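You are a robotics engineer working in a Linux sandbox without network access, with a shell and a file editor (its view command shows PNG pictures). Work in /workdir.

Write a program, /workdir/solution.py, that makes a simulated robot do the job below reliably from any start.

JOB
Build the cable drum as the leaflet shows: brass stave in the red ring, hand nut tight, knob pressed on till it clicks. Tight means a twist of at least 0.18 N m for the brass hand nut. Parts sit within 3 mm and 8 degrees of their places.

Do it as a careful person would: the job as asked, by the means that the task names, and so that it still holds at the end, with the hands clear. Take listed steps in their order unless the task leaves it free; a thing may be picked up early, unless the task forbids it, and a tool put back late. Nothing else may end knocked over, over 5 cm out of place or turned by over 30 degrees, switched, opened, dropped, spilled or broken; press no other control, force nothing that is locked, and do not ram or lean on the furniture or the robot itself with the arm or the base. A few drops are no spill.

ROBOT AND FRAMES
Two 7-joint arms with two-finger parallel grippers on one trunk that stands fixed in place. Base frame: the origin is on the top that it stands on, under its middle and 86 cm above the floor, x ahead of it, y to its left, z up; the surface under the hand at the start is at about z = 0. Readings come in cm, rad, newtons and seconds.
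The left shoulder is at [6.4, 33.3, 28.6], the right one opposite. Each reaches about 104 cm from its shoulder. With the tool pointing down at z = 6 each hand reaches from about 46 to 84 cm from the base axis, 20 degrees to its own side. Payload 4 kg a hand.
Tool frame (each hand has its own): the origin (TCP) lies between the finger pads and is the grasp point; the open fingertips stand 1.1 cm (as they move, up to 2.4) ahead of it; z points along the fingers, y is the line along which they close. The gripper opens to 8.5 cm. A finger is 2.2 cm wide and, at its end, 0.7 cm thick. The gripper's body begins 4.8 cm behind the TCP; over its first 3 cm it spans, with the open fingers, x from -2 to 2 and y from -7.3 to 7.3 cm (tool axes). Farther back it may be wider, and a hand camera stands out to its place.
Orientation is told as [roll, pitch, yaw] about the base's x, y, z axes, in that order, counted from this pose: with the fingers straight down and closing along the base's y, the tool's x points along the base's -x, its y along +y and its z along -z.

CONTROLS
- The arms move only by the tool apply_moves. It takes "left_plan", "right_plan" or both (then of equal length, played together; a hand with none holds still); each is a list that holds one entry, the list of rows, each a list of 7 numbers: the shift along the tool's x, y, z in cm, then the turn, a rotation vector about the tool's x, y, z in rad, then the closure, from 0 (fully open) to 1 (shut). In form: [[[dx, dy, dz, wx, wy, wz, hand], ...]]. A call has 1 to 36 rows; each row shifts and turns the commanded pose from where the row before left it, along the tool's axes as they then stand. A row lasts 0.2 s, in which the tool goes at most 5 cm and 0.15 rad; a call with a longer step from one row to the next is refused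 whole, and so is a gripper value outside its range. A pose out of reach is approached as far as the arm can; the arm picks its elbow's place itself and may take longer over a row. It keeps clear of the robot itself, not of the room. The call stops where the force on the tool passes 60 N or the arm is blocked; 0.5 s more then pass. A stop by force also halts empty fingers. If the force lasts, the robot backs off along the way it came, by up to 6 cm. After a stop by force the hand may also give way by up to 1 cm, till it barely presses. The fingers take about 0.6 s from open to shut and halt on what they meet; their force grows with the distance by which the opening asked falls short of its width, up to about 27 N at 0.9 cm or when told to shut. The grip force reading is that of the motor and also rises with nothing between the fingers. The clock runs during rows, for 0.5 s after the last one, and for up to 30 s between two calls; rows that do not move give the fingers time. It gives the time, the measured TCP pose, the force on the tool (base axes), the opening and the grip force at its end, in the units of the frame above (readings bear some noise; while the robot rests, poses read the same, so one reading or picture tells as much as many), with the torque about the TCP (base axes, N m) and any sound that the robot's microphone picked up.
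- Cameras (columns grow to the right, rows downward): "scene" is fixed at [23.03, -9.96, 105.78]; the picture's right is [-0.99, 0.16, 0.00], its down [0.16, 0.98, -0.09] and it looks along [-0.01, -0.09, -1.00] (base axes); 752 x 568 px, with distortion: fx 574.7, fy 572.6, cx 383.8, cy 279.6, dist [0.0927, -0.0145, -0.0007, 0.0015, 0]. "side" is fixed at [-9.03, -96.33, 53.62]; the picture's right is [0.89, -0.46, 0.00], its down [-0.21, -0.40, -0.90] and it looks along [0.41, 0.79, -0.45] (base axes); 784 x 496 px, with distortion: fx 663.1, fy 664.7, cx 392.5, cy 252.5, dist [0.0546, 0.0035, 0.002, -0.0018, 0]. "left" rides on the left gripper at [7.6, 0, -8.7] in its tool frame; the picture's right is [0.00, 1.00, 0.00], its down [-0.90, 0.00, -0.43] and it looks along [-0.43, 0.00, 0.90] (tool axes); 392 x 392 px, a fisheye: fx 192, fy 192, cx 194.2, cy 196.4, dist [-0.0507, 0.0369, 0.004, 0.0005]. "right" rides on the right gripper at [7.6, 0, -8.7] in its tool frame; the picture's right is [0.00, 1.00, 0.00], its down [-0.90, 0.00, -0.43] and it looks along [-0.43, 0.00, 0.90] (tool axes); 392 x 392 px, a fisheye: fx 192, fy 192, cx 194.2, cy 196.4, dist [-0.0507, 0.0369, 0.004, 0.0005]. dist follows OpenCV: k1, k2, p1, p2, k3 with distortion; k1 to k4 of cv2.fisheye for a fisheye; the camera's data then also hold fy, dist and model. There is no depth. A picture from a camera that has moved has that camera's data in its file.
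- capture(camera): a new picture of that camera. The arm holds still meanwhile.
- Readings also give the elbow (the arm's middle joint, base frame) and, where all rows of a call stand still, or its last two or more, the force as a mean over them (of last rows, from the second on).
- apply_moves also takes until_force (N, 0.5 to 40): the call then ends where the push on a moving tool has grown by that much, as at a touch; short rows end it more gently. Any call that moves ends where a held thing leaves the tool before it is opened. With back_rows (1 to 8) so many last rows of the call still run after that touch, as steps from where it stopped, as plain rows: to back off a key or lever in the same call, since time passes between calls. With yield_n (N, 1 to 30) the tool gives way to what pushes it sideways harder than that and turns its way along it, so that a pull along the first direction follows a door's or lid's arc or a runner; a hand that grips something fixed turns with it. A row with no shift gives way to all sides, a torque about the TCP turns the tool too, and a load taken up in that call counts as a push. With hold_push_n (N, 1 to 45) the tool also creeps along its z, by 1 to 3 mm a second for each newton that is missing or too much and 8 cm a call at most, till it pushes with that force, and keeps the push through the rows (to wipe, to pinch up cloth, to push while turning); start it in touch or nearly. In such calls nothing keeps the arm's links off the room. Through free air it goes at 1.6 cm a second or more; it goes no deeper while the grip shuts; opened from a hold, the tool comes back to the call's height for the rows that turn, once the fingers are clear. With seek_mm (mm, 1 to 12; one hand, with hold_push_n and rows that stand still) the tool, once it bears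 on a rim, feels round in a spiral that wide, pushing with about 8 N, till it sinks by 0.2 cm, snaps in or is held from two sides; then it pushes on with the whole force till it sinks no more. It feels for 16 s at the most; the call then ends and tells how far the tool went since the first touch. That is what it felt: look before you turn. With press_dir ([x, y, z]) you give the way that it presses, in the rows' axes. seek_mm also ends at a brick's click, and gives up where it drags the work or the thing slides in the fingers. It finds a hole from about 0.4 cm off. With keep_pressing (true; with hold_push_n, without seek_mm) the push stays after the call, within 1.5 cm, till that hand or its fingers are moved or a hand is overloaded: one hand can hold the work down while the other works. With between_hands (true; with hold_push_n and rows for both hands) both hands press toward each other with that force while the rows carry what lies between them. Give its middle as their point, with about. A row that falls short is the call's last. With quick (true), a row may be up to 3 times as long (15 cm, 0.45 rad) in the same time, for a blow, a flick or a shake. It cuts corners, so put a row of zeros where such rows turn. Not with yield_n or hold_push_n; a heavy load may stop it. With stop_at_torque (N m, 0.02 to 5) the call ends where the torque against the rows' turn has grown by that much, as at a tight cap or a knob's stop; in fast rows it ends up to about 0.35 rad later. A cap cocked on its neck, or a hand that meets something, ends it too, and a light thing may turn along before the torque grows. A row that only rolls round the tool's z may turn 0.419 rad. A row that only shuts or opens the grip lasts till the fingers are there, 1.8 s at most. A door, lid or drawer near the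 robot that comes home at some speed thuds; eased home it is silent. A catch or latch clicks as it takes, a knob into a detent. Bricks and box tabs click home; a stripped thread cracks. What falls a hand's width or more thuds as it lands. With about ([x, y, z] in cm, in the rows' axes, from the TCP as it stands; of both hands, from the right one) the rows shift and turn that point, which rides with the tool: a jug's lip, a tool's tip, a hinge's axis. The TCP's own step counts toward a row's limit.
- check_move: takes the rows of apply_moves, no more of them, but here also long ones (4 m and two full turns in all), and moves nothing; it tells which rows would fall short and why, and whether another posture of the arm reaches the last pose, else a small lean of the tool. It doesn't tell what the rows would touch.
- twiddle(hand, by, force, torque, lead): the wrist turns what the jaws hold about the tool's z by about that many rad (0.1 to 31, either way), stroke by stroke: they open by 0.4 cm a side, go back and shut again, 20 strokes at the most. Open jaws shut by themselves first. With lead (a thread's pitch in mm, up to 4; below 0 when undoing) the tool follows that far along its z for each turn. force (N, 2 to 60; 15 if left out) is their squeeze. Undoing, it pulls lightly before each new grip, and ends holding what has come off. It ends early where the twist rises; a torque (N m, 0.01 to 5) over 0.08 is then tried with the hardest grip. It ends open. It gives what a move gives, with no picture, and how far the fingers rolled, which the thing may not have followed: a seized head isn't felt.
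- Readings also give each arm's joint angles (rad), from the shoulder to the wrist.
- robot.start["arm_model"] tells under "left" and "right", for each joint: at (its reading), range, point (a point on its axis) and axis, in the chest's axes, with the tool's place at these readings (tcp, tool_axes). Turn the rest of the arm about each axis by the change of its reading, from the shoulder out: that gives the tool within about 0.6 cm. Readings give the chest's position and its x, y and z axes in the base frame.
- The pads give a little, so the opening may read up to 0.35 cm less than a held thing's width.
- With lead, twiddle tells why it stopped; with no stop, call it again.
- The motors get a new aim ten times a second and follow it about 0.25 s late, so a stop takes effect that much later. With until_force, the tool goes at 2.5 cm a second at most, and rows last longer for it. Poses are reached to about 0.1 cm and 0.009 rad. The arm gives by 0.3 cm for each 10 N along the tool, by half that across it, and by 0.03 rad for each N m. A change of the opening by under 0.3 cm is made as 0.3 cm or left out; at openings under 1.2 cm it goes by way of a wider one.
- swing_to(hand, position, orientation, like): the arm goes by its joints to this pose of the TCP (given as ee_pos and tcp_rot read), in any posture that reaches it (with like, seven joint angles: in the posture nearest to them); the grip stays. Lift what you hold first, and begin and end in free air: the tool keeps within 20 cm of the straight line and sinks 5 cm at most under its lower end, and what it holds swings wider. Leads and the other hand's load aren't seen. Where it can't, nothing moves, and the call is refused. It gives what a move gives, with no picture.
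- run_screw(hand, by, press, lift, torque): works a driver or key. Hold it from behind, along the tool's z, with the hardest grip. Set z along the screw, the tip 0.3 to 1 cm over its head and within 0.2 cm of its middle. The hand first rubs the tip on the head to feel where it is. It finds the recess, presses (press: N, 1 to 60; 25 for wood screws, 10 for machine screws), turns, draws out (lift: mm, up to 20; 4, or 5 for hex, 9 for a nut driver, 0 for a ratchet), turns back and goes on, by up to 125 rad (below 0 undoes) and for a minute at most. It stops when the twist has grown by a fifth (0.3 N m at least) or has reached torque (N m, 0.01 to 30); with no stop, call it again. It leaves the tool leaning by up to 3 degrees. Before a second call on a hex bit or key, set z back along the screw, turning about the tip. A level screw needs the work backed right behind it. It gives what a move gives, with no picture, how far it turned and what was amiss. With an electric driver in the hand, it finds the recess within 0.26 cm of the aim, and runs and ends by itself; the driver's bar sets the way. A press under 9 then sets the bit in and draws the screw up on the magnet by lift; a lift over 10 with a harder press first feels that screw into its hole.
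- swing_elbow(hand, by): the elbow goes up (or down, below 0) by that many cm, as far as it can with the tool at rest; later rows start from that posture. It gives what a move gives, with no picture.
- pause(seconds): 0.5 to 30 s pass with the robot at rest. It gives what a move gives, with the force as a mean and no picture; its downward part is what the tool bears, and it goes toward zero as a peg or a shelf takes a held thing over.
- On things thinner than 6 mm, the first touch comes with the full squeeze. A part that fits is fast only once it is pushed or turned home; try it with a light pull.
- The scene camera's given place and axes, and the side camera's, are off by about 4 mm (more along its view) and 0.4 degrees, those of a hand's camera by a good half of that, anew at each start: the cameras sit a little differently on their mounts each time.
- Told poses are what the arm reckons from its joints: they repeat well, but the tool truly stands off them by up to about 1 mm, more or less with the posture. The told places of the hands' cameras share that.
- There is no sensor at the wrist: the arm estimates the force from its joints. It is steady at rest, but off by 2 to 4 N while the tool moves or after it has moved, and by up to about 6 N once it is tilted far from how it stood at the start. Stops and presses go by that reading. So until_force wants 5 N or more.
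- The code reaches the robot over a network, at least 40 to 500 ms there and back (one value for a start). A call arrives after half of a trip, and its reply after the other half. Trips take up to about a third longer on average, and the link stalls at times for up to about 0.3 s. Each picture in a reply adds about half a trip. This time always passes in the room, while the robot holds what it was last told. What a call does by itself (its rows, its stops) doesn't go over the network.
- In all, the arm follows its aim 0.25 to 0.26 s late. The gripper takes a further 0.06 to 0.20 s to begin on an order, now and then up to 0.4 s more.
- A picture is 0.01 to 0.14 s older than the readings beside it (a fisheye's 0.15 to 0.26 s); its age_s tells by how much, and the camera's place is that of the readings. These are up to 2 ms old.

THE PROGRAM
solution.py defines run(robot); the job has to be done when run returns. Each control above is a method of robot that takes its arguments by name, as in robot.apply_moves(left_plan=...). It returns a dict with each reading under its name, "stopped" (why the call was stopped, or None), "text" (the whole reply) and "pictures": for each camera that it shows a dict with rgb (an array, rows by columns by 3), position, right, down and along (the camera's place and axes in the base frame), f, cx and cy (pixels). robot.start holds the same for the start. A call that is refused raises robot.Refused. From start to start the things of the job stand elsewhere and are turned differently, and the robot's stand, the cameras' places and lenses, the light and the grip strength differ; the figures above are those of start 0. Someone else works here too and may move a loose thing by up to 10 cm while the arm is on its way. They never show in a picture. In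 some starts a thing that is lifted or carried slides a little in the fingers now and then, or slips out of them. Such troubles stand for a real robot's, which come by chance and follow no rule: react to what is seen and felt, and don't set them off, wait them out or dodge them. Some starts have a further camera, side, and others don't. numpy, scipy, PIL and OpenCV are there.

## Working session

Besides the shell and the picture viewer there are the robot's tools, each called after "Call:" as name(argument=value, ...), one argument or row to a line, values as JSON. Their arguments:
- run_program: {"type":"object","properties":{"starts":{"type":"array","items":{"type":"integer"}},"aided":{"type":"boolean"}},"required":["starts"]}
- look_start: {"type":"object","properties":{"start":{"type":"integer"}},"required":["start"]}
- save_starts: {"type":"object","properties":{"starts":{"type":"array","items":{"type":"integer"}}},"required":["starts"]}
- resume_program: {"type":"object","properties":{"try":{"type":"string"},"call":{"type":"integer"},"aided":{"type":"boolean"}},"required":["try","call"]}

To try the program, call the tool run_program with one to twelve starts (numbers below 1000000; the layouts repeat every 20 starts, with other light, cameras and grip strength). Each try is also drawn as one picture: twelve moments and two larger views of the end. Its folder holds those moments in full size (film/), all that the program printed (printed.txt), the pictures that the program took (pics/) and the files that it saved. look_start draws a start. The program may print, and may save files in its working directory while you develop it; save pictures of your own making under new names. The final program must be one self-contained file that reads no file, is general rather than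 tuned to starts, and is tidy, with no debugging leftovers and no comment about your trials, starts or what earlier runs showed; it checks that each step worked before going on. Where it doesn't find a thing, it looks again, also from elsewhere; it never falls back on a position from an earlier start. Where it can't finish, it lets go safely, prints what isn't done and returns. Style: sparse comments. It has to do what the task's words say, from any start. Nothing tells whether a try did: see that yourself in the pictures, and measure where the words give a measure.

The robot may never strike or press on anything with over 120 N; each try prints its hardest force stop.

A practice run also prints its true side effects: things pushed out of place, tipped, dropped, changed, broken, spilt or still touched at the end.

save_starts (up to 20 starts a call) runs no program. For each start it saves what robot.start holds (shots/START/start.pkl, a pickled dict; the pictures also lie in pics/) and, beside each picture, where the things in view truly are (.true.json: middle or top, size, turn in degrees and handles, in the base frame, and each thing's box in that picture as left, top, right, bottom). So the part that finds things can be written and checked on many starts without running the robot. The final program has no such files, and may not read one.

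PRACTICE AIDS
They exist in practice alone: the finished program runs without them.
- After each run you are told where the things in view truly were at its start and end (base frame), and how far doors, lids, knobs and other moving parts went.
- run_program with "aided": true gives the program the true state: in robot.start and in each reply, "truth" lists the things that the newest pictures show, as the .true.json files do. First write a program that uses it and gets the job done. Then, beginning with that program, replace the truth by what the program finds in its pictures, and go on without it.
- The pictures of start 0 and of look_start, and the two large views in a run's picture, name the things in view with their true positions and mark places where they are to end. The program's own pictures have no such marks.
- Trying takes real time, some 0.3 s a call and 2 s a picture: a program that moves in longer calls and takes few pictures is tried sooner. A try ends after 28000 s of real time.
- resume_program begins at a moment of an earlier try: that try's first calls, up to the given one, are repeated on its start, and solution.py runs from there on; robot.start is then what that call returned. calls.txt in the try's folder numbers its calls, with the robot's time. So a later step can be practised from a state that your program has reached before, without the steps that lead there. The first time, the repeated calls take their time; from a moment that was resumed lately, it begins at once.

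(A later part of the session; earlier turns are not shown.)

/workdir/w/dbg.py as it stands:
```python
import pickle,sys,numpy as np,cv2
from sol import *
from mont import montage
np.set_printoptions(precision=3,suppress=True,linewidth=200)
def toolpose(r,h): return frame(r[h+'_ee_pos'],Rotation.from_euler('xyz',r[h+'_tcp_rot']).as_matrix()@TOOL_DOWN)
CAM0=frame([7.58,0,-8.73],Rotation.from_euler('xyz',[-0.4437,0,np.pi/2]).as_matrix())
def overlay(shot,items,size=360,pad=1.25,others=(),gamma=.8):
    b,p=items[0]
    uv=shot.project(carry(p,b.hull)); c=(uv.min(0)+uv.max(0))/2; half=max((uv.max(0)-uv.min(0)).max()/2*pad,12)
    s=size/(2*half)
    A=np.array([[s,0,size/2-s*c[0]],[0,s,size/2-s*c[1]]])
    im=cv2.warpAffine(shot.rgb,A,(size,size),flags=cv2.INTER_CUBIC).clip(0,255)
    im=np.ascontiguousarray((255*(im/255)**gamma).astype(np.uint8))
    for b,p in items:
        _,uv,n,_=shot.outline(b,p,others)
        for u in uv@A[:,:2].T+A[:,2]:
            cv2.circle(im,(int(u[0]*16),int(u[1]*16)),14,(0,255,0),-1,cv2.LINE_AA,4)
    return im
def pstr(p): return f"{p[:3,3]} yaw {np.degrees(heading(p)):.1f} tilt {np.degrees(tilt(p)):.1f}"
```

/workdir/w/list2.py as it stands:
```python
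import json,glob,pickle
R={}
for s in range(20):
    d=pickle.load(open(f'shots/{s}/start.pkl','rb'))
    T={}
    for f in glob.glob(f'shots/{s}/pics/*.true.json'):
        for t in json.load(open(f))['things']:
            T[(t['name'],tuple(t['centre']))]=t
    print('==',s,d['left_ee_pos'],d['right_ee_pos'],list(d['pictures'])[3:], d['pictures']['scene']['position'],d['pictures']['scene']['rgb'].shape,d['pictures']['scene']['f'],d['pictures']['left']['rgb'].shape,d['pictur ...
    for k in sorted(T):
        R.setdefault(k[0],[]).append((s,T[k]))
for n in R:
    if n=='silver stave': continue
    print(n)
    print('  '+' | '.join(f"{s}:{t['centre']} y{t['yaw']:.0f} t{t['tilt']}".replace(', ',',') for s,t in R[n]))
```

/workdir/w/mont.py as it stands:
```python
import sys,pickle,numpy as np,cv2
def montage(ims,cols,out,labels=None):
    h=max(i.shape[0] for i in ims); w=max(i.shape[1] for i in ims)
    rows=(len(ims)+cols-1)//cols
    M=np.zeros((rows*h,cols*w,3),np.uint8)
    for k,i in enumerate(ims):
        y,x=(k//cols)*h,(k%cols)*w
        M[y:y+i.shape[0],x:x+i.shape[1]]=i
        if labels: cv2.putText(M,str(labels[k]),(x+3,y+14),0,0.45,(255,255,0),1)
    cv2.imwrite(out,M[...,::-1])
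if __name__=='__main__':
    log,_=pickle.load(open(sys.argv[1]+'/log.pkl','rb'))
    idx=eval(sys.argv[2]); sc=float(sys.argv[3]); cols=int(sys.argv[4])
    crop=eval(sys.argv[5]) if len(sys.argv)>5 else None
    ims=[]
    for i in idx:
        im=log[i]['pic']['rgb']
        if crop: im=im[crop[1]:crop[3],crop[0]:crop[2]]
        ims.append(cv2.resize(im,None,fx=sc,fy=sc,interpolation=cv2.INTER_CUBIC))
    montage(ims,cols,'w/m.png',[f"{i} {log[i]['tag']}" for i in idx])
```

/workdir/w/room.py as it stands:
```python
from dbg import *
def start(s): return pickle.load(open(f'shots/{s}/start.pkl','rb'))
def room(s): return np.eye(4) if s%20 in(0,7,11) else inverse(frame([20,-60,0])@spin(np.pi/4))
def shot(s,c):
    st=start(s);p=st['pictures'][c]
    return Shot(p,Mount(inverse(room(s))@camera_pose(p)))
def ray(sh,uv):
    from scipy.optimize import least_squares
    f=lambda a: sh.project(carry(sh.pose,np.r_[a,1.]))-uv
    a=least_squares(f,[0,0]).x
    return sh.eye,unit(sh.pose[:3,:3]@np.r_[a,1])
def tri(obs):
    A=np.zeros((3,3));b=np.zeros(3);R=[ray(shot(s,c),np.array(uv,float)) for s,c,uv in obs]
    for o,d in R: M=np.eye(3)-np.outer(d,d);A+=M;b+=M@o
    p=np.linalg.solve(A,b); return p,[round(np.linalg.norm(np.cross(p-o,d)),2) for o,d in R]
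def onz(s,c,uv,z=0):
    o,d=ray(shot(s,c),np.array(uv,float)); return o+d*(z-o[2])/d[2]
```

View /workdir/start0/pics/000_scene.png

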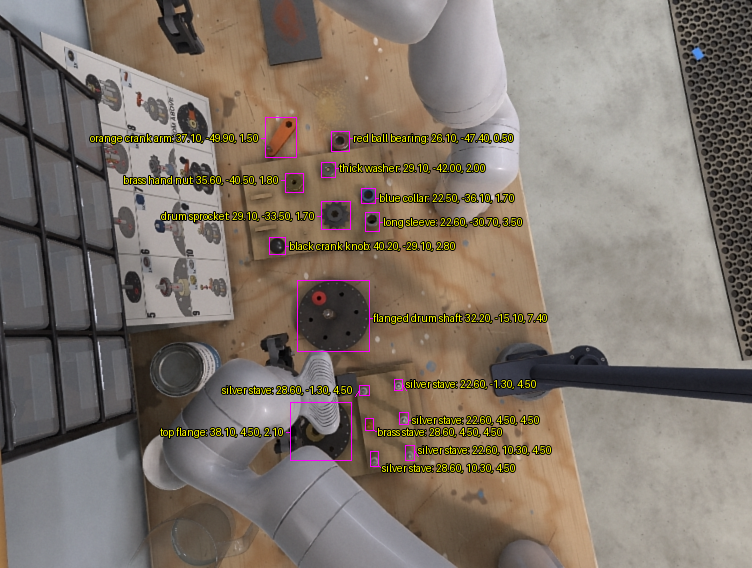

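```bash
cd /workdir; python3 w/list2.py; cat shots/0/pics/*scene*.true.json | head -c 2500; cat w/e2.py
```

```text
== 0 [37.27, -5.01, 26.63] [42.13, -55.82, 32.93] ['side'] [ 23.03  -9.96 105.78] (568, 752, 3) 574.7 (392, 392, 3) 192.0
== 1 [35.65, 51.57, 34.43] [37.29, 5.2, 33.92] ['side'] [ 11.01  -0.29 104.11] (568, 752, 3) 478.1 (392, 392, 3) 192.0
== 2 [41.83, 62.51, 27.52] [36.96, 7.0, 22.59] ['side'] [ -3.76  24.64 101.13] (568, 752, 3) 592.7 (392, 392, 3) 192.0
== 3 [42.43, 64.19, 27.97] [37.5, 2.82, 28.06] ['side'] [  8.85  27.11 109.43] (568, 752, 3) 548.3 (392, 392, 3) 192.0
== 4 [47.01, 53.7, 35.32] [37.1, 6.1, 28.31] ['side'] [ -7.06  19.27 101.86] (568, 752, 3) 594.7 (392, 392, 3) 192.0
== 5 [51.27, 53.35, 25.42] [37.4, 3.45, 32.81] ['side'] [  5.46  42.88 138.58] (568, 752, 3) 757.9 (392, 392, 3) 192.0
== 6 [43.06, 46.26, 24.87] [37.56, 1.9, 27.15] ['side'] [ 26.58  19.28 105.82] (568, 752, 3) 504.2 (392, 392, 3) 192.0
== 7 [45.21, -8.02, 34.83] [50.89, -53.58, 26.01] ['side'] [ 19.67  -2.63 106.69] (568, 752, 3) 595.7 (392, 392, 3) 192.0
== 8 [42.36, 46.23, 35.07] [37.54, 2.31, 27.83] ['side'] [ 10.22   9.85 104.43] (568, 752, 3) 609.6 (392, 392, 3) 192.0
== 9 [44.44, 61.65, 27.82] [37.54, 2.25, 33.28] ['side'] [  5.73  21.75 106.92] (568, 752, 3) 590.0 (392, 392, 3) 192.0
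== 10 [38.02, 57.88, 32.45] [37.57, 2.69, 25.55] ['side'] [  3.26  21.06 101.75] (568, 752, 3) 566.7 (392, 392, 3) 192.0
== 11 [37.18, -5.59, 28.04] [39.26, -47.76, 35.13] ['side'] [  3.94  -9.08 103.77] (568, 752, 3) 567.0 (392, 392, 3) 192.0
== 12 [41.44, 59.75, 30.74] [37.51, 2.85, 25.47] ['side'] [  6.12  23.75 104.75] (568, 752, 3) 445.1 (392, 392, 3) 192.0
== 13 [45.81, 48.14, 31.73] [37.45, 3.47, 31.93] ['side'] [ 22.48   1.66 105.75] (568, 752, 3) 639.3 (392, 392, 3) 192.0
== 14 [43.41, 61.49, 26.41] [37.04, 6.8, 22.6] ['side'] [-5.0000e-02  3.1000e+00  1.3661e+02] (568, 752, 3) 732.3 (392, 392, 3) 192.0
== 15 [46.67, 50.39, 24.97] [37.62, 0.68, 29.43] ['side'] [ 39.78  32.96 106.6 ] (568, 752, 3) 621.8 (392, 392, 3) 192.0
== 16 [42.99, 57.63, 32.03] [37.61, 1.61, 25.15] ['side'] [ 32.96  20.24 107.38] (568, 752, 3) 656.0 (392, 392, 3) 192.0
== 17 [41.19, 46.7, 28.19] [37.13, 6.02, 28.83] ['side'] [ -2.56  14.7  100.47] (568, 752, 3) 639.5 (392, 392, 3) 192.0
== 18 [39.5, 55.87, 29.81] [37.38, 4.04, 32.05] ['side'] [ 44.65  32.5  105.35] (568, 752, 3) 689.1 (392, 392, 3) 192.0
== 19 [38.73, 56.66, 34.24] [37.53, 3.18, 26.66] ['side'] [  5.35  19.34 105.68] (568, 752, 3) 555.5 (392, 392, 3) 192.0
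black crank knob
  0:[40.2,-29.1,2.8] y59 t0 | 1:[28.3,7.8,2.8] y-3 t0 | 2:[37.3,7.6,2.8] y-25 t0 | 3:[43.6,7.7,1.5] y-100 t104 | 4:[40.1,16.0,1.5] y-83 t104 | 5:[35.9,-1.2,1.5] y-162 t104 | 6:[31.5,13.0,2.8] y-141 t0 | 7:[26.5,-25.7,1.5] y10 t104 | 8:[30.2,6.7,2.8] y-81 t0 | 9:[36.5,7.2,2.8] y-32 t0 | 10:[41.2,6.1,1.8] y-83 t0 | 11:[37.5,-28.0,2.8] y-79 t0 | 12:[27.9,17.9,2.8] y-10 t0 | 13:[33.2,19.5,1.8] y134 t151 | 14:[26.6,18.7,2.8] y-121 t0 | 15:[31.2,10.6,2.8] y43 t0 | 16:[40.2,14.9,1.4] y-60 t88 | 17:[27.6,6.3,2.8] y45 t0 | 18:[22.5,22.3,2.8] y-61 t0 | 19:[40.0,16.4,1.5] y5 t104
blue collar
  0:[22.5,-36.1,1.7] y70 t0 | 1:[14.2,-2.2,1.2] y-86 t27 | 2:[12.5,8.9,1.7] y-160 t0 | 3:[9.1,0.2,0.7] y172 t0 | 4:[32.3,1.3,1.7] y85 t0 | 5:[10.7,4.0,0.7] y-73 t0 | 6:[24.7,-4.7,1.7] y86 t0 | 7:[34.7,-48.1,1.2] y-119 t24 | 8:[13.3,12.2,1.7] y104 t0 | 9:[33.3,-3.4,1.3] y39 t33 | 10:[10.5,11.4,1.7] y-32 t0 | 11:[29.9,-49.8,0.7] y50 t0 | 12:[21.8,-2.6,1.3] y0 t32 | 13:[12.3,3.1,0.7] y-43 t0 | 14:[29.1,5.4,1.7] y138 t0 | 15:[9.8,10.2,1.3] y-43 t90 | 16:[34.2,1.5,1.7] y134 t0 | 17:[14.9,13.9,1.7] y54 t0 | 18:[12.3,8.8,1.7] y-180 t0 | 19:[9.2,11.2,1.3] y-170 t31
brass hand nut
  0:[35.6,-40.5,1.8] y90 t0 | 1:[7.2,6.2,1.8] y-7 t0 | 2:[12.9,-0.2,0.8] y-78 t0 | 3:[21.6,-7.6,1.8] y176 t0 | 4:[11.7,1.0,0.8] y-174 t0 | 5:[26.8,9.0,1.8] y35 t0 | 6:[24.1,3.1,1.8] y42 t0 | 7:[26.4,-50.3,0.8] y-137 t0 | 8:[16.2,2.7,1.0] y20 t15 | 9:[29.0,5.5,1.8] y-132 t0 | 10:[11.7,4.4,0.8] y-31 t0 | 11:[19.0,-46.7,1.0] y-57 t15 | 12:[28.7,4.7,1.8] y18 t0 | 13:[28.3,-4.5,1.8] y-163 t0 | 14:[25.4,-5.3,1.2] y-176 t39 | 15:[13.5,3.0,0.8] y156 t0 | 16:[24.7,-6.6,0.8] y75 t0 | 17:[18.0,-4.3,1.8] y-8 t0 | 18:[15.7,-0.6,0.8] y-63 t0 | 19:[18.4,-2.1,0.8] y23 t0
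brass stave
  0:[28.6,4.5,4.5] y-90 t0 | 1:[47.2,38.1,4.5] y-131 t0 | 2:[51.3,40.1,4.5] y-128 t0 | 3:[49.1,35.2,4.5] y-133 t0 | 4:[49.8,42.4,4.5] y-126 t0 | 5:[49.0,41.5,4.5] y-130 t0 | 6:[52.8,39.9,4.5] y-138 t0 | 7:[30.7,3.7,4.5] y-92 t0 | 8:[54.1,39.6,4.5] y-130 t0 | 9:[49.8,41.7,4.5] y-133 t0 | 10:[49.3,38.2,4.5] y-136 t0 | 11:[28.6,4.5,4.5] y-90 t0 | 12:[51.5,39.6,4.5] y-137 t0 | 13:[50.2,39.6,4.5] y-135 t0 | 14:[51.0,42.0,4.5] y-132 t0 | 15:[52.5,40.2,4.5] y-132 t0 | 16:[50.7,42.0,4.5] y-138 t0 | 17:[48.7,36.2,4.5] y-133 t0 | 18:[53.4,39.3,4.5] y-135 t0 | 19:[49.0,42.4,4.5] y-138 t0
drum sprocket
  0:[29.1,-33.5,1.7] y-90 t0 | 1:[20.5,9.7,1.7] y-130 t0 | 2:[30.1,14.3,1.7] y138 t0 | 3:[22.9,8.4,1.7] y-65 t0 | 4:[24.4,13.1,1.7] y-133 t0 | 5:[26.7,19.7,1.7] y137 t0 | 6:[24.9,12.6,1.7] y-138 t0 | 7:[22.6,-37.9,1.7] y170 t0 | 8:[26.3,13.9,1.7] y-126 t0 | 9:[25.2,12.3,1.7] y-135 t0 | 10:[25.2,12.3,1.7] y-135 t0 | 11:[29.1,-33.5,1.7] y-90 t0 | 12:[25.2,12.3,1.7] y-135 t0 | 13:[25.2,12.3,1.7] y-135 t0 | 14:[26.3,11.5,1.7] y-133 t0 | 15:[25.3,13.3,1.7] y-137 t0 | 16:[25.2,12.3,1.7] y-135 t0 | 17:[21.6,8.8,1.7] y-135 t0 | 18:[25.2,12.3,1.7] y-135 t0 | 19:[30.3,14.3,1.7] y-139 t0
flanged drum shaft
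  0:[32.2,-15.1,7.4] y31 t0 | 1:[31.8,26.1,7.4] y-145 t0 | 2:[32.6,28.6,7.4] y-130 t0 | 3:[36.9,19.3,7.4] y-127 t0 | 4:[35.4,28.1,7.4] y-126 t0 | 5:[41.2,22.4,7.4] y33 t0 | 6:[34.6,27.2,7.4] y142 t0 | 7:[30.5,-15.9,7.4] y-178 t0 | 8:[31.3,29.9,7.4] y76 t0 | 9:[34.0,28.0,7.4] y82 t0 | 10:[31.1,28.9,7.4] y56 t0 | 11:[31.9,-16.4,7.4] y-19 t0 | 12:[38.5,24.7,7.4] y-24 t0 | 13:[36.1,26.7,7.4] y146 t0 | 14:[36.7,25.0,7.4] y-55 t0 | 15:[33.1,28.8,7.4] y-40 t0 | 16:[38.0,25.4,7.4] y67 t0 | 17:[32.2,22.9,7.4] y-23 t0 | 18:[34.9,28.5,7.4] y2 t0 | 19:[37.6,25.3,7.4] y23 t0
long sleeve
  0:[22.6,-30.7,3.5] y-90 t0 | 1:[28.4,16.4,1.3] y-40 t90 | 2:[23.0,26.8,1.3] y-11 t90 | 3:[17.2,23.6,1.3] y5 t90 | 4:[21.6,19.6,3.5] y-133 t0 | 5:[22.2,23.1,3.5] y-96 t0 | 6:[19.6,20.8,3.5] y133 t0 | 7:[23.4,-26.5,1.3] y-170 t90 | 8:[23.7,20.7,3.5] y-31 t0 | 9:[22.6,18.9,3.5] y-135 t0 | 10:[19.4,26.1,1.3] y43 t90 | 11:[15.3,-25.6,1.3] y-114 t90 | 12:[44.5,7.3,1.3] y-62 t90 | 13:[27.0,23.9,1.3] y136 t90 | 14:[21.8,21.0,3.5] y40 t0 | 15:[24.1,21.5,3.5] y94 t0 | 16:[28.7,17.1,3.5] y-17 t0 | 17:[35.7,9.4,1.3] y135 t90 | 18:[26.1,23.7,1.3] y141 t90 | 19:[27.6,23.7,1.3] y135 t90
orange crank arm
  0:[37.1,-49.9,1.5] y47 t0 | 1:[24.9,-6.5,2.5] y-93 t0 | 2:[23.2,-3.0,2.5] y66 t0 | 3:[16.4,-2.4,2.5] y-121 t0 | 4:[15.5,17.2,2.5] y132 t0 | 5:[27.9,-1.9,2.8] y-156 t7 | 6:[32.1,1.6,3.3] y45 t0 | 7:[40.5,-42.5,2.9] y-48 t7 | 8:[33.0,1.8,3.3] y-135 t0 | 9:[18.2,-1.5,1.5] y-64 t0 | 10:[21.0,-3.1,1.5] y-44 t0 | 11:[42.9,-39.0,3.3] y-171 t0 | 12:[16.0,2.7,1.9] y136 t29 | 13:[33.0,1.8,3.3] y-135 t0 | 14:[34.5,1.3,3.3] y-133 t0 | 15:[32.8,2.5,3.3] y-137 t0 | 16:[19.3,-3.6,2.0] y-129 t8 | 17:[29.5,-1.8,3.3] y-135 t0 | 18:[27.4,3.2,2.5] y178 t0 | 19:[22.1,9.2,2.5] y-169 t0
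red ball bearing
  0:[26.1,-47.4,0.5] y111 t0 | 1:[12.8,-9.3,0.5] y167 t0 | 2:[17.9,15.3,1.5] y-137 t0 | 3:[10.6,11.7,1.3] y-86 t28 | 4:[21.1,-0.9,1.3] y70 t30 | 5:[18.1,-7.9,0.5] y166 t0 | 6:[7.1,6.5,0.5] y-17 t0 | 7:[19.5,-46.4,1.5] y-53 t0 | 8:[23.5,-2.3,1.5] y-98 t0 | 9:[18.5,14.8,1.5] y-135 t0 | 10:[16.4,13.3,1.5] y-122 t0 | 11:[38.0,-43.6,1.5] y-39 t0 | 12:[10.3,9.7,1.4] y0 t35 | 13:[12.7,11.8,1.5] y-49 t0 | 14:[9.1,2.4,0.5] y13 t0 | 15:[21.7,-1.3,1.3] y30 t28 | 16:[15.7,17.6,1.3] y90 t31 | 17:[10.1,-2.1,0.5] y21 t0 | 18:[18.5,14.8,1.5] y-135 t0 | 19:[12.3,1.5,0.5] y-52 t0
thick washer
  0:[29.1,-42.0,2.0] y-90 t0 | 1:[15.1,3.1,2.0] y-130 t0 | 2:[18.4,6.8,2.0] y-137 t0 | 3:[15.4,1.2,2.0] y-132 t0 | 4:[18.6,6.9,2.0] y-133 t0 | 5:[18.2,8.3,2.0] y-132 t0 | 6:[18.6,6.9,2.0] y-138 t0 | 7:[27.8,-44.5,2.0] y-79 t0 | 8:[19.2,6.3,2.0] y-135 t0 | 9:[19.2,6.3,2.0] y-135 t0 | 10:[19.2,6.3,2.0] y-135 t0 | 11:[29.1,-42.0,2.0] y-90 t0 | 12:[19.2,6.3,2.0] y-135 t0 | 13:[19.2,6.3,2.0] y-135 t0 | 14:[20.5,5.3,2.0] y-133 t0 | 15:[19.1,7.5,2.0] y-137 t0 | 16:[19.2,6.3,2.0] y-135 t0 | 17:[15.6,2.8,2.0] y-135 t0 | 18:[19.2,6.3,2.0] y-135 t0 | 19:[19.2,6.3,2.0] y-135 t0
top flange
  0:[38.1,4.5,2.1] y-90 t0 | 1:[53.4,22.3,2.1] y38 t0 | 2:[58.3,24.8,2.1] y144 t0 | 3:[62.7,31.9,2.1] y44 t0 | 4:[57.5,36.8,2.1] y-126 t0 | 5:[56.3,35.3,2.1] y-130 t0 | 6:[56.4,24.0,2.1] y130 t0 | 7:[40.2,3.4,2.1] y-92 t0 | 8:[57.6,27.3,2.1] y147 t0 | 9:[57.7,24.5,1.9] y-42 t8 | 10:[57.7,24.5,2.1] y-68 t0 | 11:[38.1,4.4,2.1] y-90 t0 | 12:[58.0,32.7,2.1] y-137 t0 | 13:[58.9,24.8,2.1] y-54 t10 | 14:[60.9,28.9,2.1] y132 t0 | 15:[53.9,27.0,2.1] y-130 t0 | 16:[61.3,28.1,1.9] y35 t9 | 17:[60.0,23.3,2.0] y-129 t9 | 18:[60.1,32.6,2.1] y-135 t0 | 19:[55.3,35.3,2.1] y-138 t0
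{"time_s": 0.0, "things": [{"name": "flanged drum shaft", "centre": [32.2, -15.1, 7.4], "size": [13.0, 13.0, 14.7], "yaw": 31.0, "tilt": 0, "foot_top_z": [0.0, 14.7], "box": [297, 280, 369, 351]}, {"name": "brass stave", "centre": [28.6, 4.5, 4.5], "size": [1.4, 1.4, 6.8], "yaw": -90.0, "tilt": 0, "foot_top_z": [1.1, 7.9], "box": [365, 418, 373, 430]}, {"name": "silver stave", "centre": [28.6, -1.3, 4.5], "size": [1.4, 1.4, 6.8], "yaw": -90.0, "tilt": 0, "foot_top_z": [1.1, 7.9], "box": [359, 385, 369, 395]}, {"name": "silver stave", "centre": [22.6, 10.3, 4.5], "size": [1.4, 1.4, 6.8], "yaw": -90.0, "tilt": 0, "foot_top_z": [1.1, 7.9], "box": [405, 445, 414, 460]}, {"name": "silver stave", "centre": [22.6, 4.5, 4.5], "size": [1.4, 1.4, 6.8], "yaw": -90.0, "tilt": 0, "foot_top_z": [1.1, 7.9], "box": [399, 412, 408, 424]}, {"name": "silver stave", "centre": [22.6, -1.3, 4.5], "size": [1.4, 1.4, 6.8], "yaw": -90.0, "tilt": 0, "foot_top_z": [1.1, 7.9], "box": [394, 379, 402, 390]}, {"name": "silver stave", "centre": [28.6, 10.3, 4.5], "size": [1.4, 1.4, 6.8], "yaw": -90.0, "tilt": 0, "foot_top_z": [1.1, 7.9], "box": [370, 451, 378, 466]}, {"name": "long sleeve", "centre": [22.6, -30.7, 3.5], "size": [2.6, 2.6, 5.0], "yaw": -90.0, "tilt": 0, "foot_top_z": [1.0, 6.0], "box": [365, 212, 379, 231]}, {"name": "top flange", "centre": [38.1, 4.5, 2.1], "size": [12.0, 12.0, 2.2], "yaw": -90.0, "tilt": 0, "foot_top_z": [1.0, 3.2], "box": [290, 402, 351, 460]}, {"name": "red ball bearing", "centre": [26.1, -47.4, 0.5], "size": [3.5, 3.5, 1.0], "yaw": 111.0, "tilt": 0, "foot_top_z": [0.0, 1.0], "box": [331, 131, 349, 151]}, {"name": "blue collar", "centre": [22.5, -36.1, 1.7], "size": [2.6, 2.6, 1.4], "yaw": 70.0, "tilt": 0, "foot_top_z": [1.0, 2.4], "box": [361, 188, 375, 203]}, {"name":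 "drum sprocket", "centre": [29.1, -33.5, 1.7], "size": [4.8, 5.5, 1.3], "yaw": -90.0, "tilt": 0, "foot_top_z": [1.0, 2.3], "box": [321, 201, 350, 229]}, {"name": "orange crank arm", "centre": [37.1, -49.9, 1.5], "size": [8.2, 2.8, 2.9], "yaw": 47.0, "tilt": 0, "foot_top_z": [0.0, 2.9], "box": [265, 117, 296, 157]}, {"name": "thick washer", "centre": [29.1, -42.0, 2.0], "size": [2.6, 2.6, 0.4], "yaw": -90.0, "tilt": 0, "foot_top_z": [1.8, 2.2], "box": [321, 162, 335, 177]}, {"name": "brass hand nut", "centre": [35.6, -40.5, 1.8], "size": [3.2, 3.2, 1.6], "yaw": 90.0, "tilt": 0, "foot_top_z": [1.0, 2.6], "box": [285, 173, 303, 192]}, {"name": "black crank knob", "centre": [40.2, -29.1, 2def run(robot):
    x=X(robot); L='left'; st=robot.start
    A={h:Arm(st['arm_model'][h],frame(st['chest position'],np.array(st['chest axes']).T)) for h in HANDS}
    def sw(h,p,rpy,seed=None):
        q0=np.array(x.r[h+'_joint angles']); s=q0 if seed is None else np.array(seed)
        q,e=A[h].solve(frame(p,RPY(*rpy))[None],s[None]); q=q[0]; t=x.r['time']
        try:
            x.r=robot.swing_to(hand=h,position=list(map(float,p)),orientation=list(map(float,rpy)),like=[float(v) for v in q])
        except robot.Refused as ex:
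            print('refused',ex); return
        print('SW dt %.1f maxdq %.2f'%(x.r['time']-t,np.abs(q-q0).max()),'dq',np.round(x.r[h+'_joint angles']-q,2)); x.show(h)
    try:
        sw(L,[30,-5,26],[0,0,0])
        sw(L,[30,-5,26],[0,0,3.1],[.95,.5,0,1.4,0,1.3,-0.8])
        sw(L,[30,-5,26],[0,0,3.1],[1.3,.5,.7,1.4,-.3,1.3,-0.8])
        sw(L,[30,-5,26],[0,0,-1.6],[.95,.5,0,1.4,0,1.3,-2.4])
        sw(L,[30,-5,26],[0,0,0],[.95,.5,0,1.4,0,1.3,2.3])
        sw(L,[12,-12,18],[0,0,2.0],[1.4,.5,0,1.4,0,1.3,0])
        sw(L,[18,-15,20],[0,0,2.0])
        R=RPY(0,0,2.0)
        x.go(L,[18,-15,6],R)
        for i in range(4): x.go(L,[18,-15,6],R)
        for d in (.02,.02,.05,.05,.1,-.02,-.05,-.1):
            x.do(L,[[d,0,0,0,0,0,0]])
        x.do(L,[[0,0,0,0,0,0,0]]*3)
        for g in (0,.35,.7,1):
            x.grip(L,g)
            x.go(L,[18,-15,3.2 if g else 2],R,quiet=True)
            x.do(L,[[0,0,.15,0,0,0,g]]*12,until_force=6)
            x.r=robot.pause(seconds=.5); x.show(L)
            x.go(L,[18,-15,4],R,quiet=True)
        x.grip(L,.6)
        x.go(L,[18,-15,20],R,quiet=True)
        x.go(L,[32.2,-15.05,19],R)
        x.go(L,[32.2,-15.05,11],R)
        x.do(L,[[0,0,.2,0,0,0,.6]]*20,until_force=6)
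        x.go(L,[32.2,-15.05,22],R,quiet=True)
        x.go(L,[28,-15,25],RPY(0,0,1.57))
        sw('right',[28,-27,28],[0,-1.0,1.57],[-.8,.4,0,2,-.5,1.5,-.4])
        for g in (0,.4,.7,1):
            x.grip(L,g); x.cap('right','g'); x.cap('side','g')
        x.go(L,[28,-15,25],RPY(0,0,0),.7); x.cap('right','g'); x.cap('side','g')
        x.grip(L,0); x.cap('right','g'); x.cap('side','g'); x.cap('scene')
    finally:
        x.save()
```

```bash
cd /workdir; python3 -c "
import pickle
log,mv=pickle.load(open('runs/004_start0/log.pkl','rb'))
for i,l in enumerate(log): print(i,l['tag'],l['cam'],l['r'][l['cam']+'_ee_pos'] if l['cam'] in('left','right') else '',l['r'][l['cam']+'_tcp_rot'] if l['cam'] in('left','right') else '')
"; python3 w/mont.py runs/004_start0 "[1,6,8,10,21,23,24,26]" 1.25 4
```

```text
0 drum left [40.03, -15.07, 21.99] [0.003, 0.002, 0.002]
1 drum left [37.44, -15.03, 12.96] [0.0, 0.0, 0.0]
2 drum left [39.12, -14.99, 6.05] [-0.004, -0.002, -0.002]
3 drum left [32.18, -14.97, 18.95] [-0.002, -0.004, 0.0]
4 drum left [32.11, -10.02, 14.94] [-0.003, 0.007, -1.569]
5 drumside left [32.16, -13.01, 14.06] [-0.002, -0.904, -1.564]
6 drumside left [32.25, -17.03, 13.04] [-0.002, -0.998, -1.571]
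7 staves left [32.96, 4.5, 11.91] [0.004, 0.002, -0.002]
8 flange left [42.98, 4.55, 7.02] [-0.004, 0.003, 0.003]
9 flange left [38.12, 4.56, 7.02] [0.0, -0.005, -0.003]
10 staves left [28.73, 7.68, 11.31] [-0.001, -0.74, -1.564]
11 grip left [30.02, 14.41, 23.86] [-0.007, -0.061, -1.571]
12 grip side  
13 grip left [30.02, 14.41, 23.86] [-0.007, -0.061, -1.571]
14 grip side  
15 grip left [30.02, 14.41, 23.86] [-0.007, -0.061, -1.571]
16 grip side  
17 grip left [30.02, 14.41, 23.86] [-0.007, -0.061, -1.571]
18 grip side  
19 grip left [30.02, 14.41, 23.86] [-0.007, -0.061, -1.571]
20 grip side  
21 crank right [42.04, -48.98, 6.03] [0.0, 0.002, 0.0]
22 bearing right [32.98, -45.94, 5.0] [-0.002, -0.004, 0.0]
23 spr right [35.03, -39.01, 6.0] [0.002, 0.0, -0.002]
24 nut right [43.05, -36.01, 6.97] [0.002, 0.004, 0.0]
25 leaf right [45.91, -42.89, 9.91] [0.002, -0.597, 0.004]
26 leaf right [46.08, -36.04, 9.95] [-0.002, -0.597, 0.002]
27 leaf right [48.05, -35.93, 18.1] [0.002, -0.602, -0.007]
28  scene  
29  side  
```

View /workdir/w/m.png

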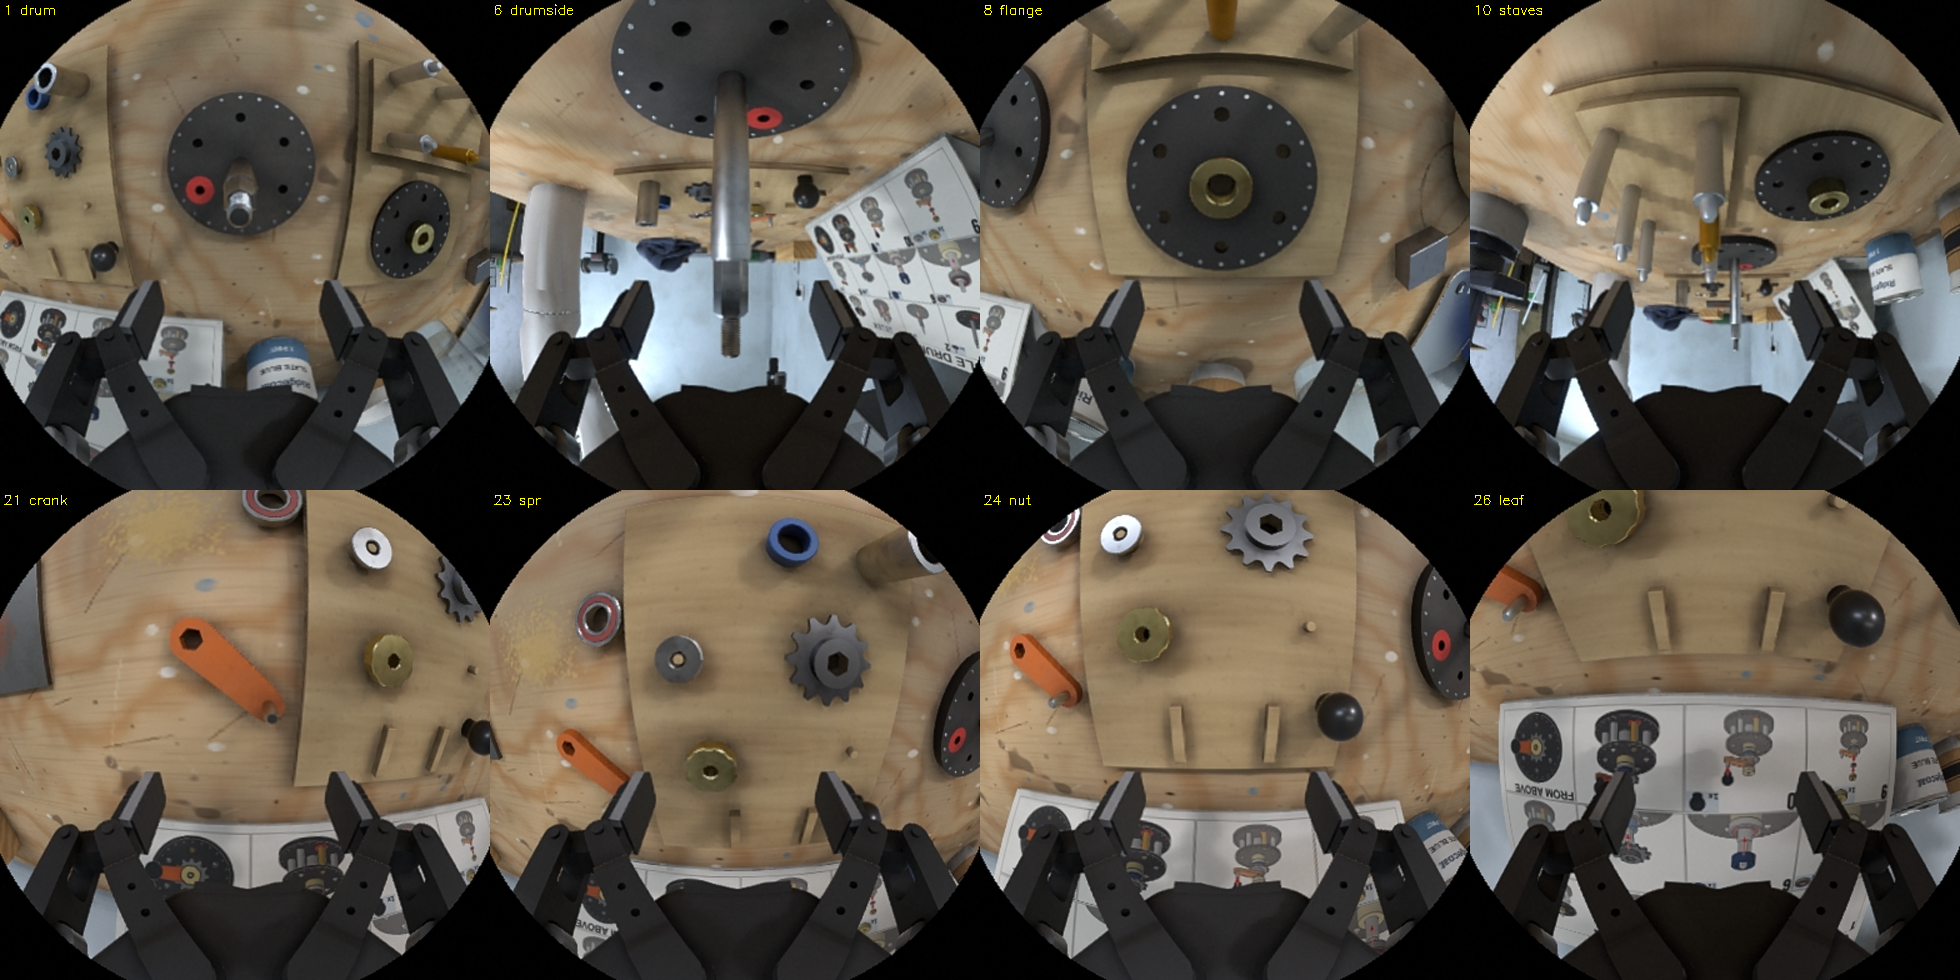

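```bash
cd /workdir; python3 -c "
import pickle,numpy as np,scipy,cv2,sys
print(sys.version,np.__version__,scipy.__version__,cv2.__version__)
d=pickle.load(open('shots/1/start.pkl','rb'))
print(d.keys())
for h in ('left','right'):
  for k,v in d['arm_model'][h].items(): print(h,k,v)
print(d['text'])
"; cat w/r3.py; cat w/k2.py
```

```text
3.13.15 (main, Aug  5 2026, 12:25:43) [GCC 15.3.0] 2.3.5 1.16.1 4.12.0
dict_keys(['stopped', 'text', 'time', 'left_ee_pos', 'left_tcp_rot', 'left_wrist_force', 'left_torque', 'left_finger_gap', 'left_grasp_force', 'left_joint angles', 'left_elbow', 'right_ee_pos', 'right_tcp_rot', 'right_wrist_force', 'right_torque', 'right_finger_gap', 'right_grasp_force', 'right_joint angles', 'right_elbow', 'chest position', 'chest axes', 'pictures', 'arm_model'])
left at [-0.1227, 0.09128, 0.49114, 1.65195, -0.04294, 1.41005, -2.52305]
left range [[-3.05433, 3.05433], [-2.19911, 2.19911], [-3.05433, 3.05433], [0.03491, 2.53073], [-3.05433, 3.05433], [-2.04204, 2.04204], [-3.05433, 3.05433]]
left point [[6.0, 33.0, -12.83], [5.93, 33.53, 0.0], [7.76, 34.4, 20.95], [10.03, 34.11, 41.88], [27.14, 45.53, 38.5], [35.67, 51.59, 36.8], [35.66, 51.57, 20.05]]
left axis [[0.0, 0.0, -1.0], [-0.1225, 0.9925, 0.0], [0.0904, 0.0112, 0.9958], [-0.5742, 0.8176, 0.043], [0.8037, 0.5729, -0.1607], [-0.5804, 0.8144, 0.0005], [-0.0009, 0.0, -1.0]]
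left slides [False, False, False, False, False, False, False]
left tcp [35.65, 51.58, 5.85]
left tool_axes [[-1.0, -0.0006, 0.0009], [-0.0006, 1.0, 0.0], [-0.0009, 0.0, -1.0]]
right at [0.88907, 0.44052, 0.01204, 1.18647, -0.00559, 1.51355, 2.26334]
right range [[-3.05433, 3.05433], [-2.19911, 2.19911], [-3.05433, 3.05433], [0.03491, 2.53073], [-3.05433, 3.05433], [-2.04204, 2.04204], [-3.05433, 3.05433]]
right point [[6.0, -33.0, -12.83], [6.42, -33.34, 0.0], [12.56, -26.77, 19.03], [17.73, -19.4, 38.06], [30.53, -2.98, 36.89], [37.27, 5.17, 36.29], [37.26, 5.2, 19.55]]
right axis [[0.0, 0.0, 1.0], [-0.7765, 0.6301, 0.0], [-0.2687, -0.3311, -0.9045], [-0.7696, 0.6385, -0.0051], [-0.6377, -0.7682, 0.0561], [-0.7694, 0.6388, 0.0003], [-0.0004, -0.0011, 1.0]]
right slides [False, False, False, False, False, False, False]
right tcp [37.27, 5.21, 5.34]
right tool_axes [[-1.0, 0.0003, -0.0004], [0.0003, 1.0, 0.0011], [0.0004, 0.0011, -1.0]]
time: 0.0
left_ee_pos: [35.65, 51.57, 34.43]
left_tcp_rot: [0.0, 0.0, 0.0]
left_wrist_force: [0.0, 0.0, 0.0]
left_torque: [0.0, 0.0, 0.0]
left_finger_gap: 8.52
left_grasp_force: 0.1
left_joint angles: [-0.122, 0.091, 0.49, 1.651, -0.044, 1.41, -2.524]
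left_elbow: [10.0, 34.08, 70.49]
right_ee_pos: [37.29, 5.2, 33.92]
right_tcp_rot: [0.002, 0.0, 0.0]
right_wrist_force: [0.0, 0.0, 0.0]
right_torque: [0.0, 0.0, 0.0]
right_finger_gap: 8.52
right_grasp_force: 0.1
right_joint angles: [0.888, 0.44, 0.012, 1.187, -0.005, 1.513, 2.264]
right_elbow: [17.69, -19.4, 66.6]
chest position: [-0.0, -0.01, 28.57]
chest axes: [[1.0, -0.0002, 0.0], [0.0002, 1.0, 0.0], [0.0, 0.0, 1.0]]
from room import *
def ony(s,c,uv):
    o,d=ray(shot(s,c),np.array(uv,float)); R=room(s); o=carry(R,o); d=R[:3,:3]@d
    return o-d*o[1]/d[1]
for uv in [(137,238),(15,0),(60,262),(190,240),(153,325),(153,290),(75,245)]: print(uv,ony(0,'side',uv))
print('shelf edge'); 
def plane(s,c,a,b):
    o,d1=ray(shot(s,c),np.array(a,float));_,d2=ray(shot(s,c),np.array(b,float)); n=unit(np.cross(d1,d2)); return n,n@o
P=[plane(14,'scene',(476,0),(750,440)),plane(13,'scene',(410,567),(750,200)),plane(1,'scene',(700,10),(640,560))]
A=np.array([[p[0][0],p[0][2]] for p in P]);b=np.array([p[1] for p in P]); print([p[0] for p in P],np.linalg.lstsq(A,b,rcond=None)[0])
def boxl(x0,x1,y0,y1,z0,z1):
    c=np.array(list(itertools.product((x0,x1),(y0,y1),(z0,z1))),float)
    return [np.linspace(c[i],c[j],30) for i in range(8) for j in range(i) if bin(i^j).count('1')==1]
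L=boxl(55,70,-46,-5.5,36,80)+boxl(-5,70,-140,100,0,0)+boxl(51.5,61,-15,15,0,11)
ims=[]
for s,c in ((0,'side'),(13,'side'),(12,'scene'),(11,'side')):
    sh=shot(s,c); im=sh.rgb.astype(np.uint8).copy()
    for l in L: cv2.polylines(im,[sh.project(l).astype(np.int32)],False,(0,255,0),1)
    ims.append(im)
montage(ims,2,'w/m.png')
from room import *
log,mv=pickle.load(open('runs/004_start0/log.pkl','rb'))
st=start(0)
class K:
    def __init__(s,m):
        s.m=m;s.ax=unit(np.array(m['axis']));s.pt=np.array(m['point'])+[0,0,28.58];s.at=np.array(m['at']);s.T=frame(np.array(m['tcp'])+[0,0,28.58],np.array(m['tool_axes']).T);s.rg=np.array(m['range'])
    def fk(s,q):
        T=np.eye(4);ax=[];pt=[]
        for i in range(7):
            ax.append(T[:3,:3]@s.ax[i]);pt.append(carry(T,s.pt[i]))
            R=turn(s.ax[i]*(q[i]-s.at[i]));T=T@frame(s.pt[i]-R@s.pt[i],R)
        T=T@s.T;ax=np.array(ax)
        return T,np.vstack([np.cross(ax,T[:3,3]-np.array(pt)).T/100,ax.T])
    def step(s,q,G):
        for it in range(4):
            T,J=s.fk(q);e=np.r_[(G[:3,3]-T[:3,3])/100,turn_vector(G[:3,:3]@T[:3,:3].T)]
            q=np.clip(q+J.T@np.linalg.solve(J@J.T+1e-5*np.eye(6),e),*s.rg.T)
        return q
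A={h:K(st['arm_model'][h]) for h in HANDS}
for h,pl,r0,r1 in mv:
    a,b=toolpose(r0,h),toolpose(r1,h)
    if apart(a,b)[0]<.1 and apart(a,b)[1]<.05: continue
    q=np.array(r0[h+'_joint angles'])
    for t in np.linspace(0,1,30): q=A[h].step(q,between(a,b,t))
    q1=np.array(r1[h+'_joint angles'])
    print(h[0],len(pl),round(r1['time']-r0['time'],1),q1,'d',np.round(q1-q,2))
```

```bash
cd /workdir; cat > w/v1.py <<'E'
from room import *
ims=[]
for s in (1,2,7,13):
    st=start(s)
    for c in ('scene','side','left','right'):
        im=st['pictures'][c]['rgb']; k=392/im.shape[0]
        ims.append(cv2.resize(im,None,fx=k,fy=k,interpolation=cv2.INTER_AREA))
rows=[np.hstack(ims[i:i+4]) for i in range(0,16,4)]
w=min(r.shape[1] for r in rows)
cv2.imwrite('w/m.png',np.vstack([r[:,:w] for r in rows])[...,::-1])
E
python3 w/v1.py
```

```text
(no output)
```

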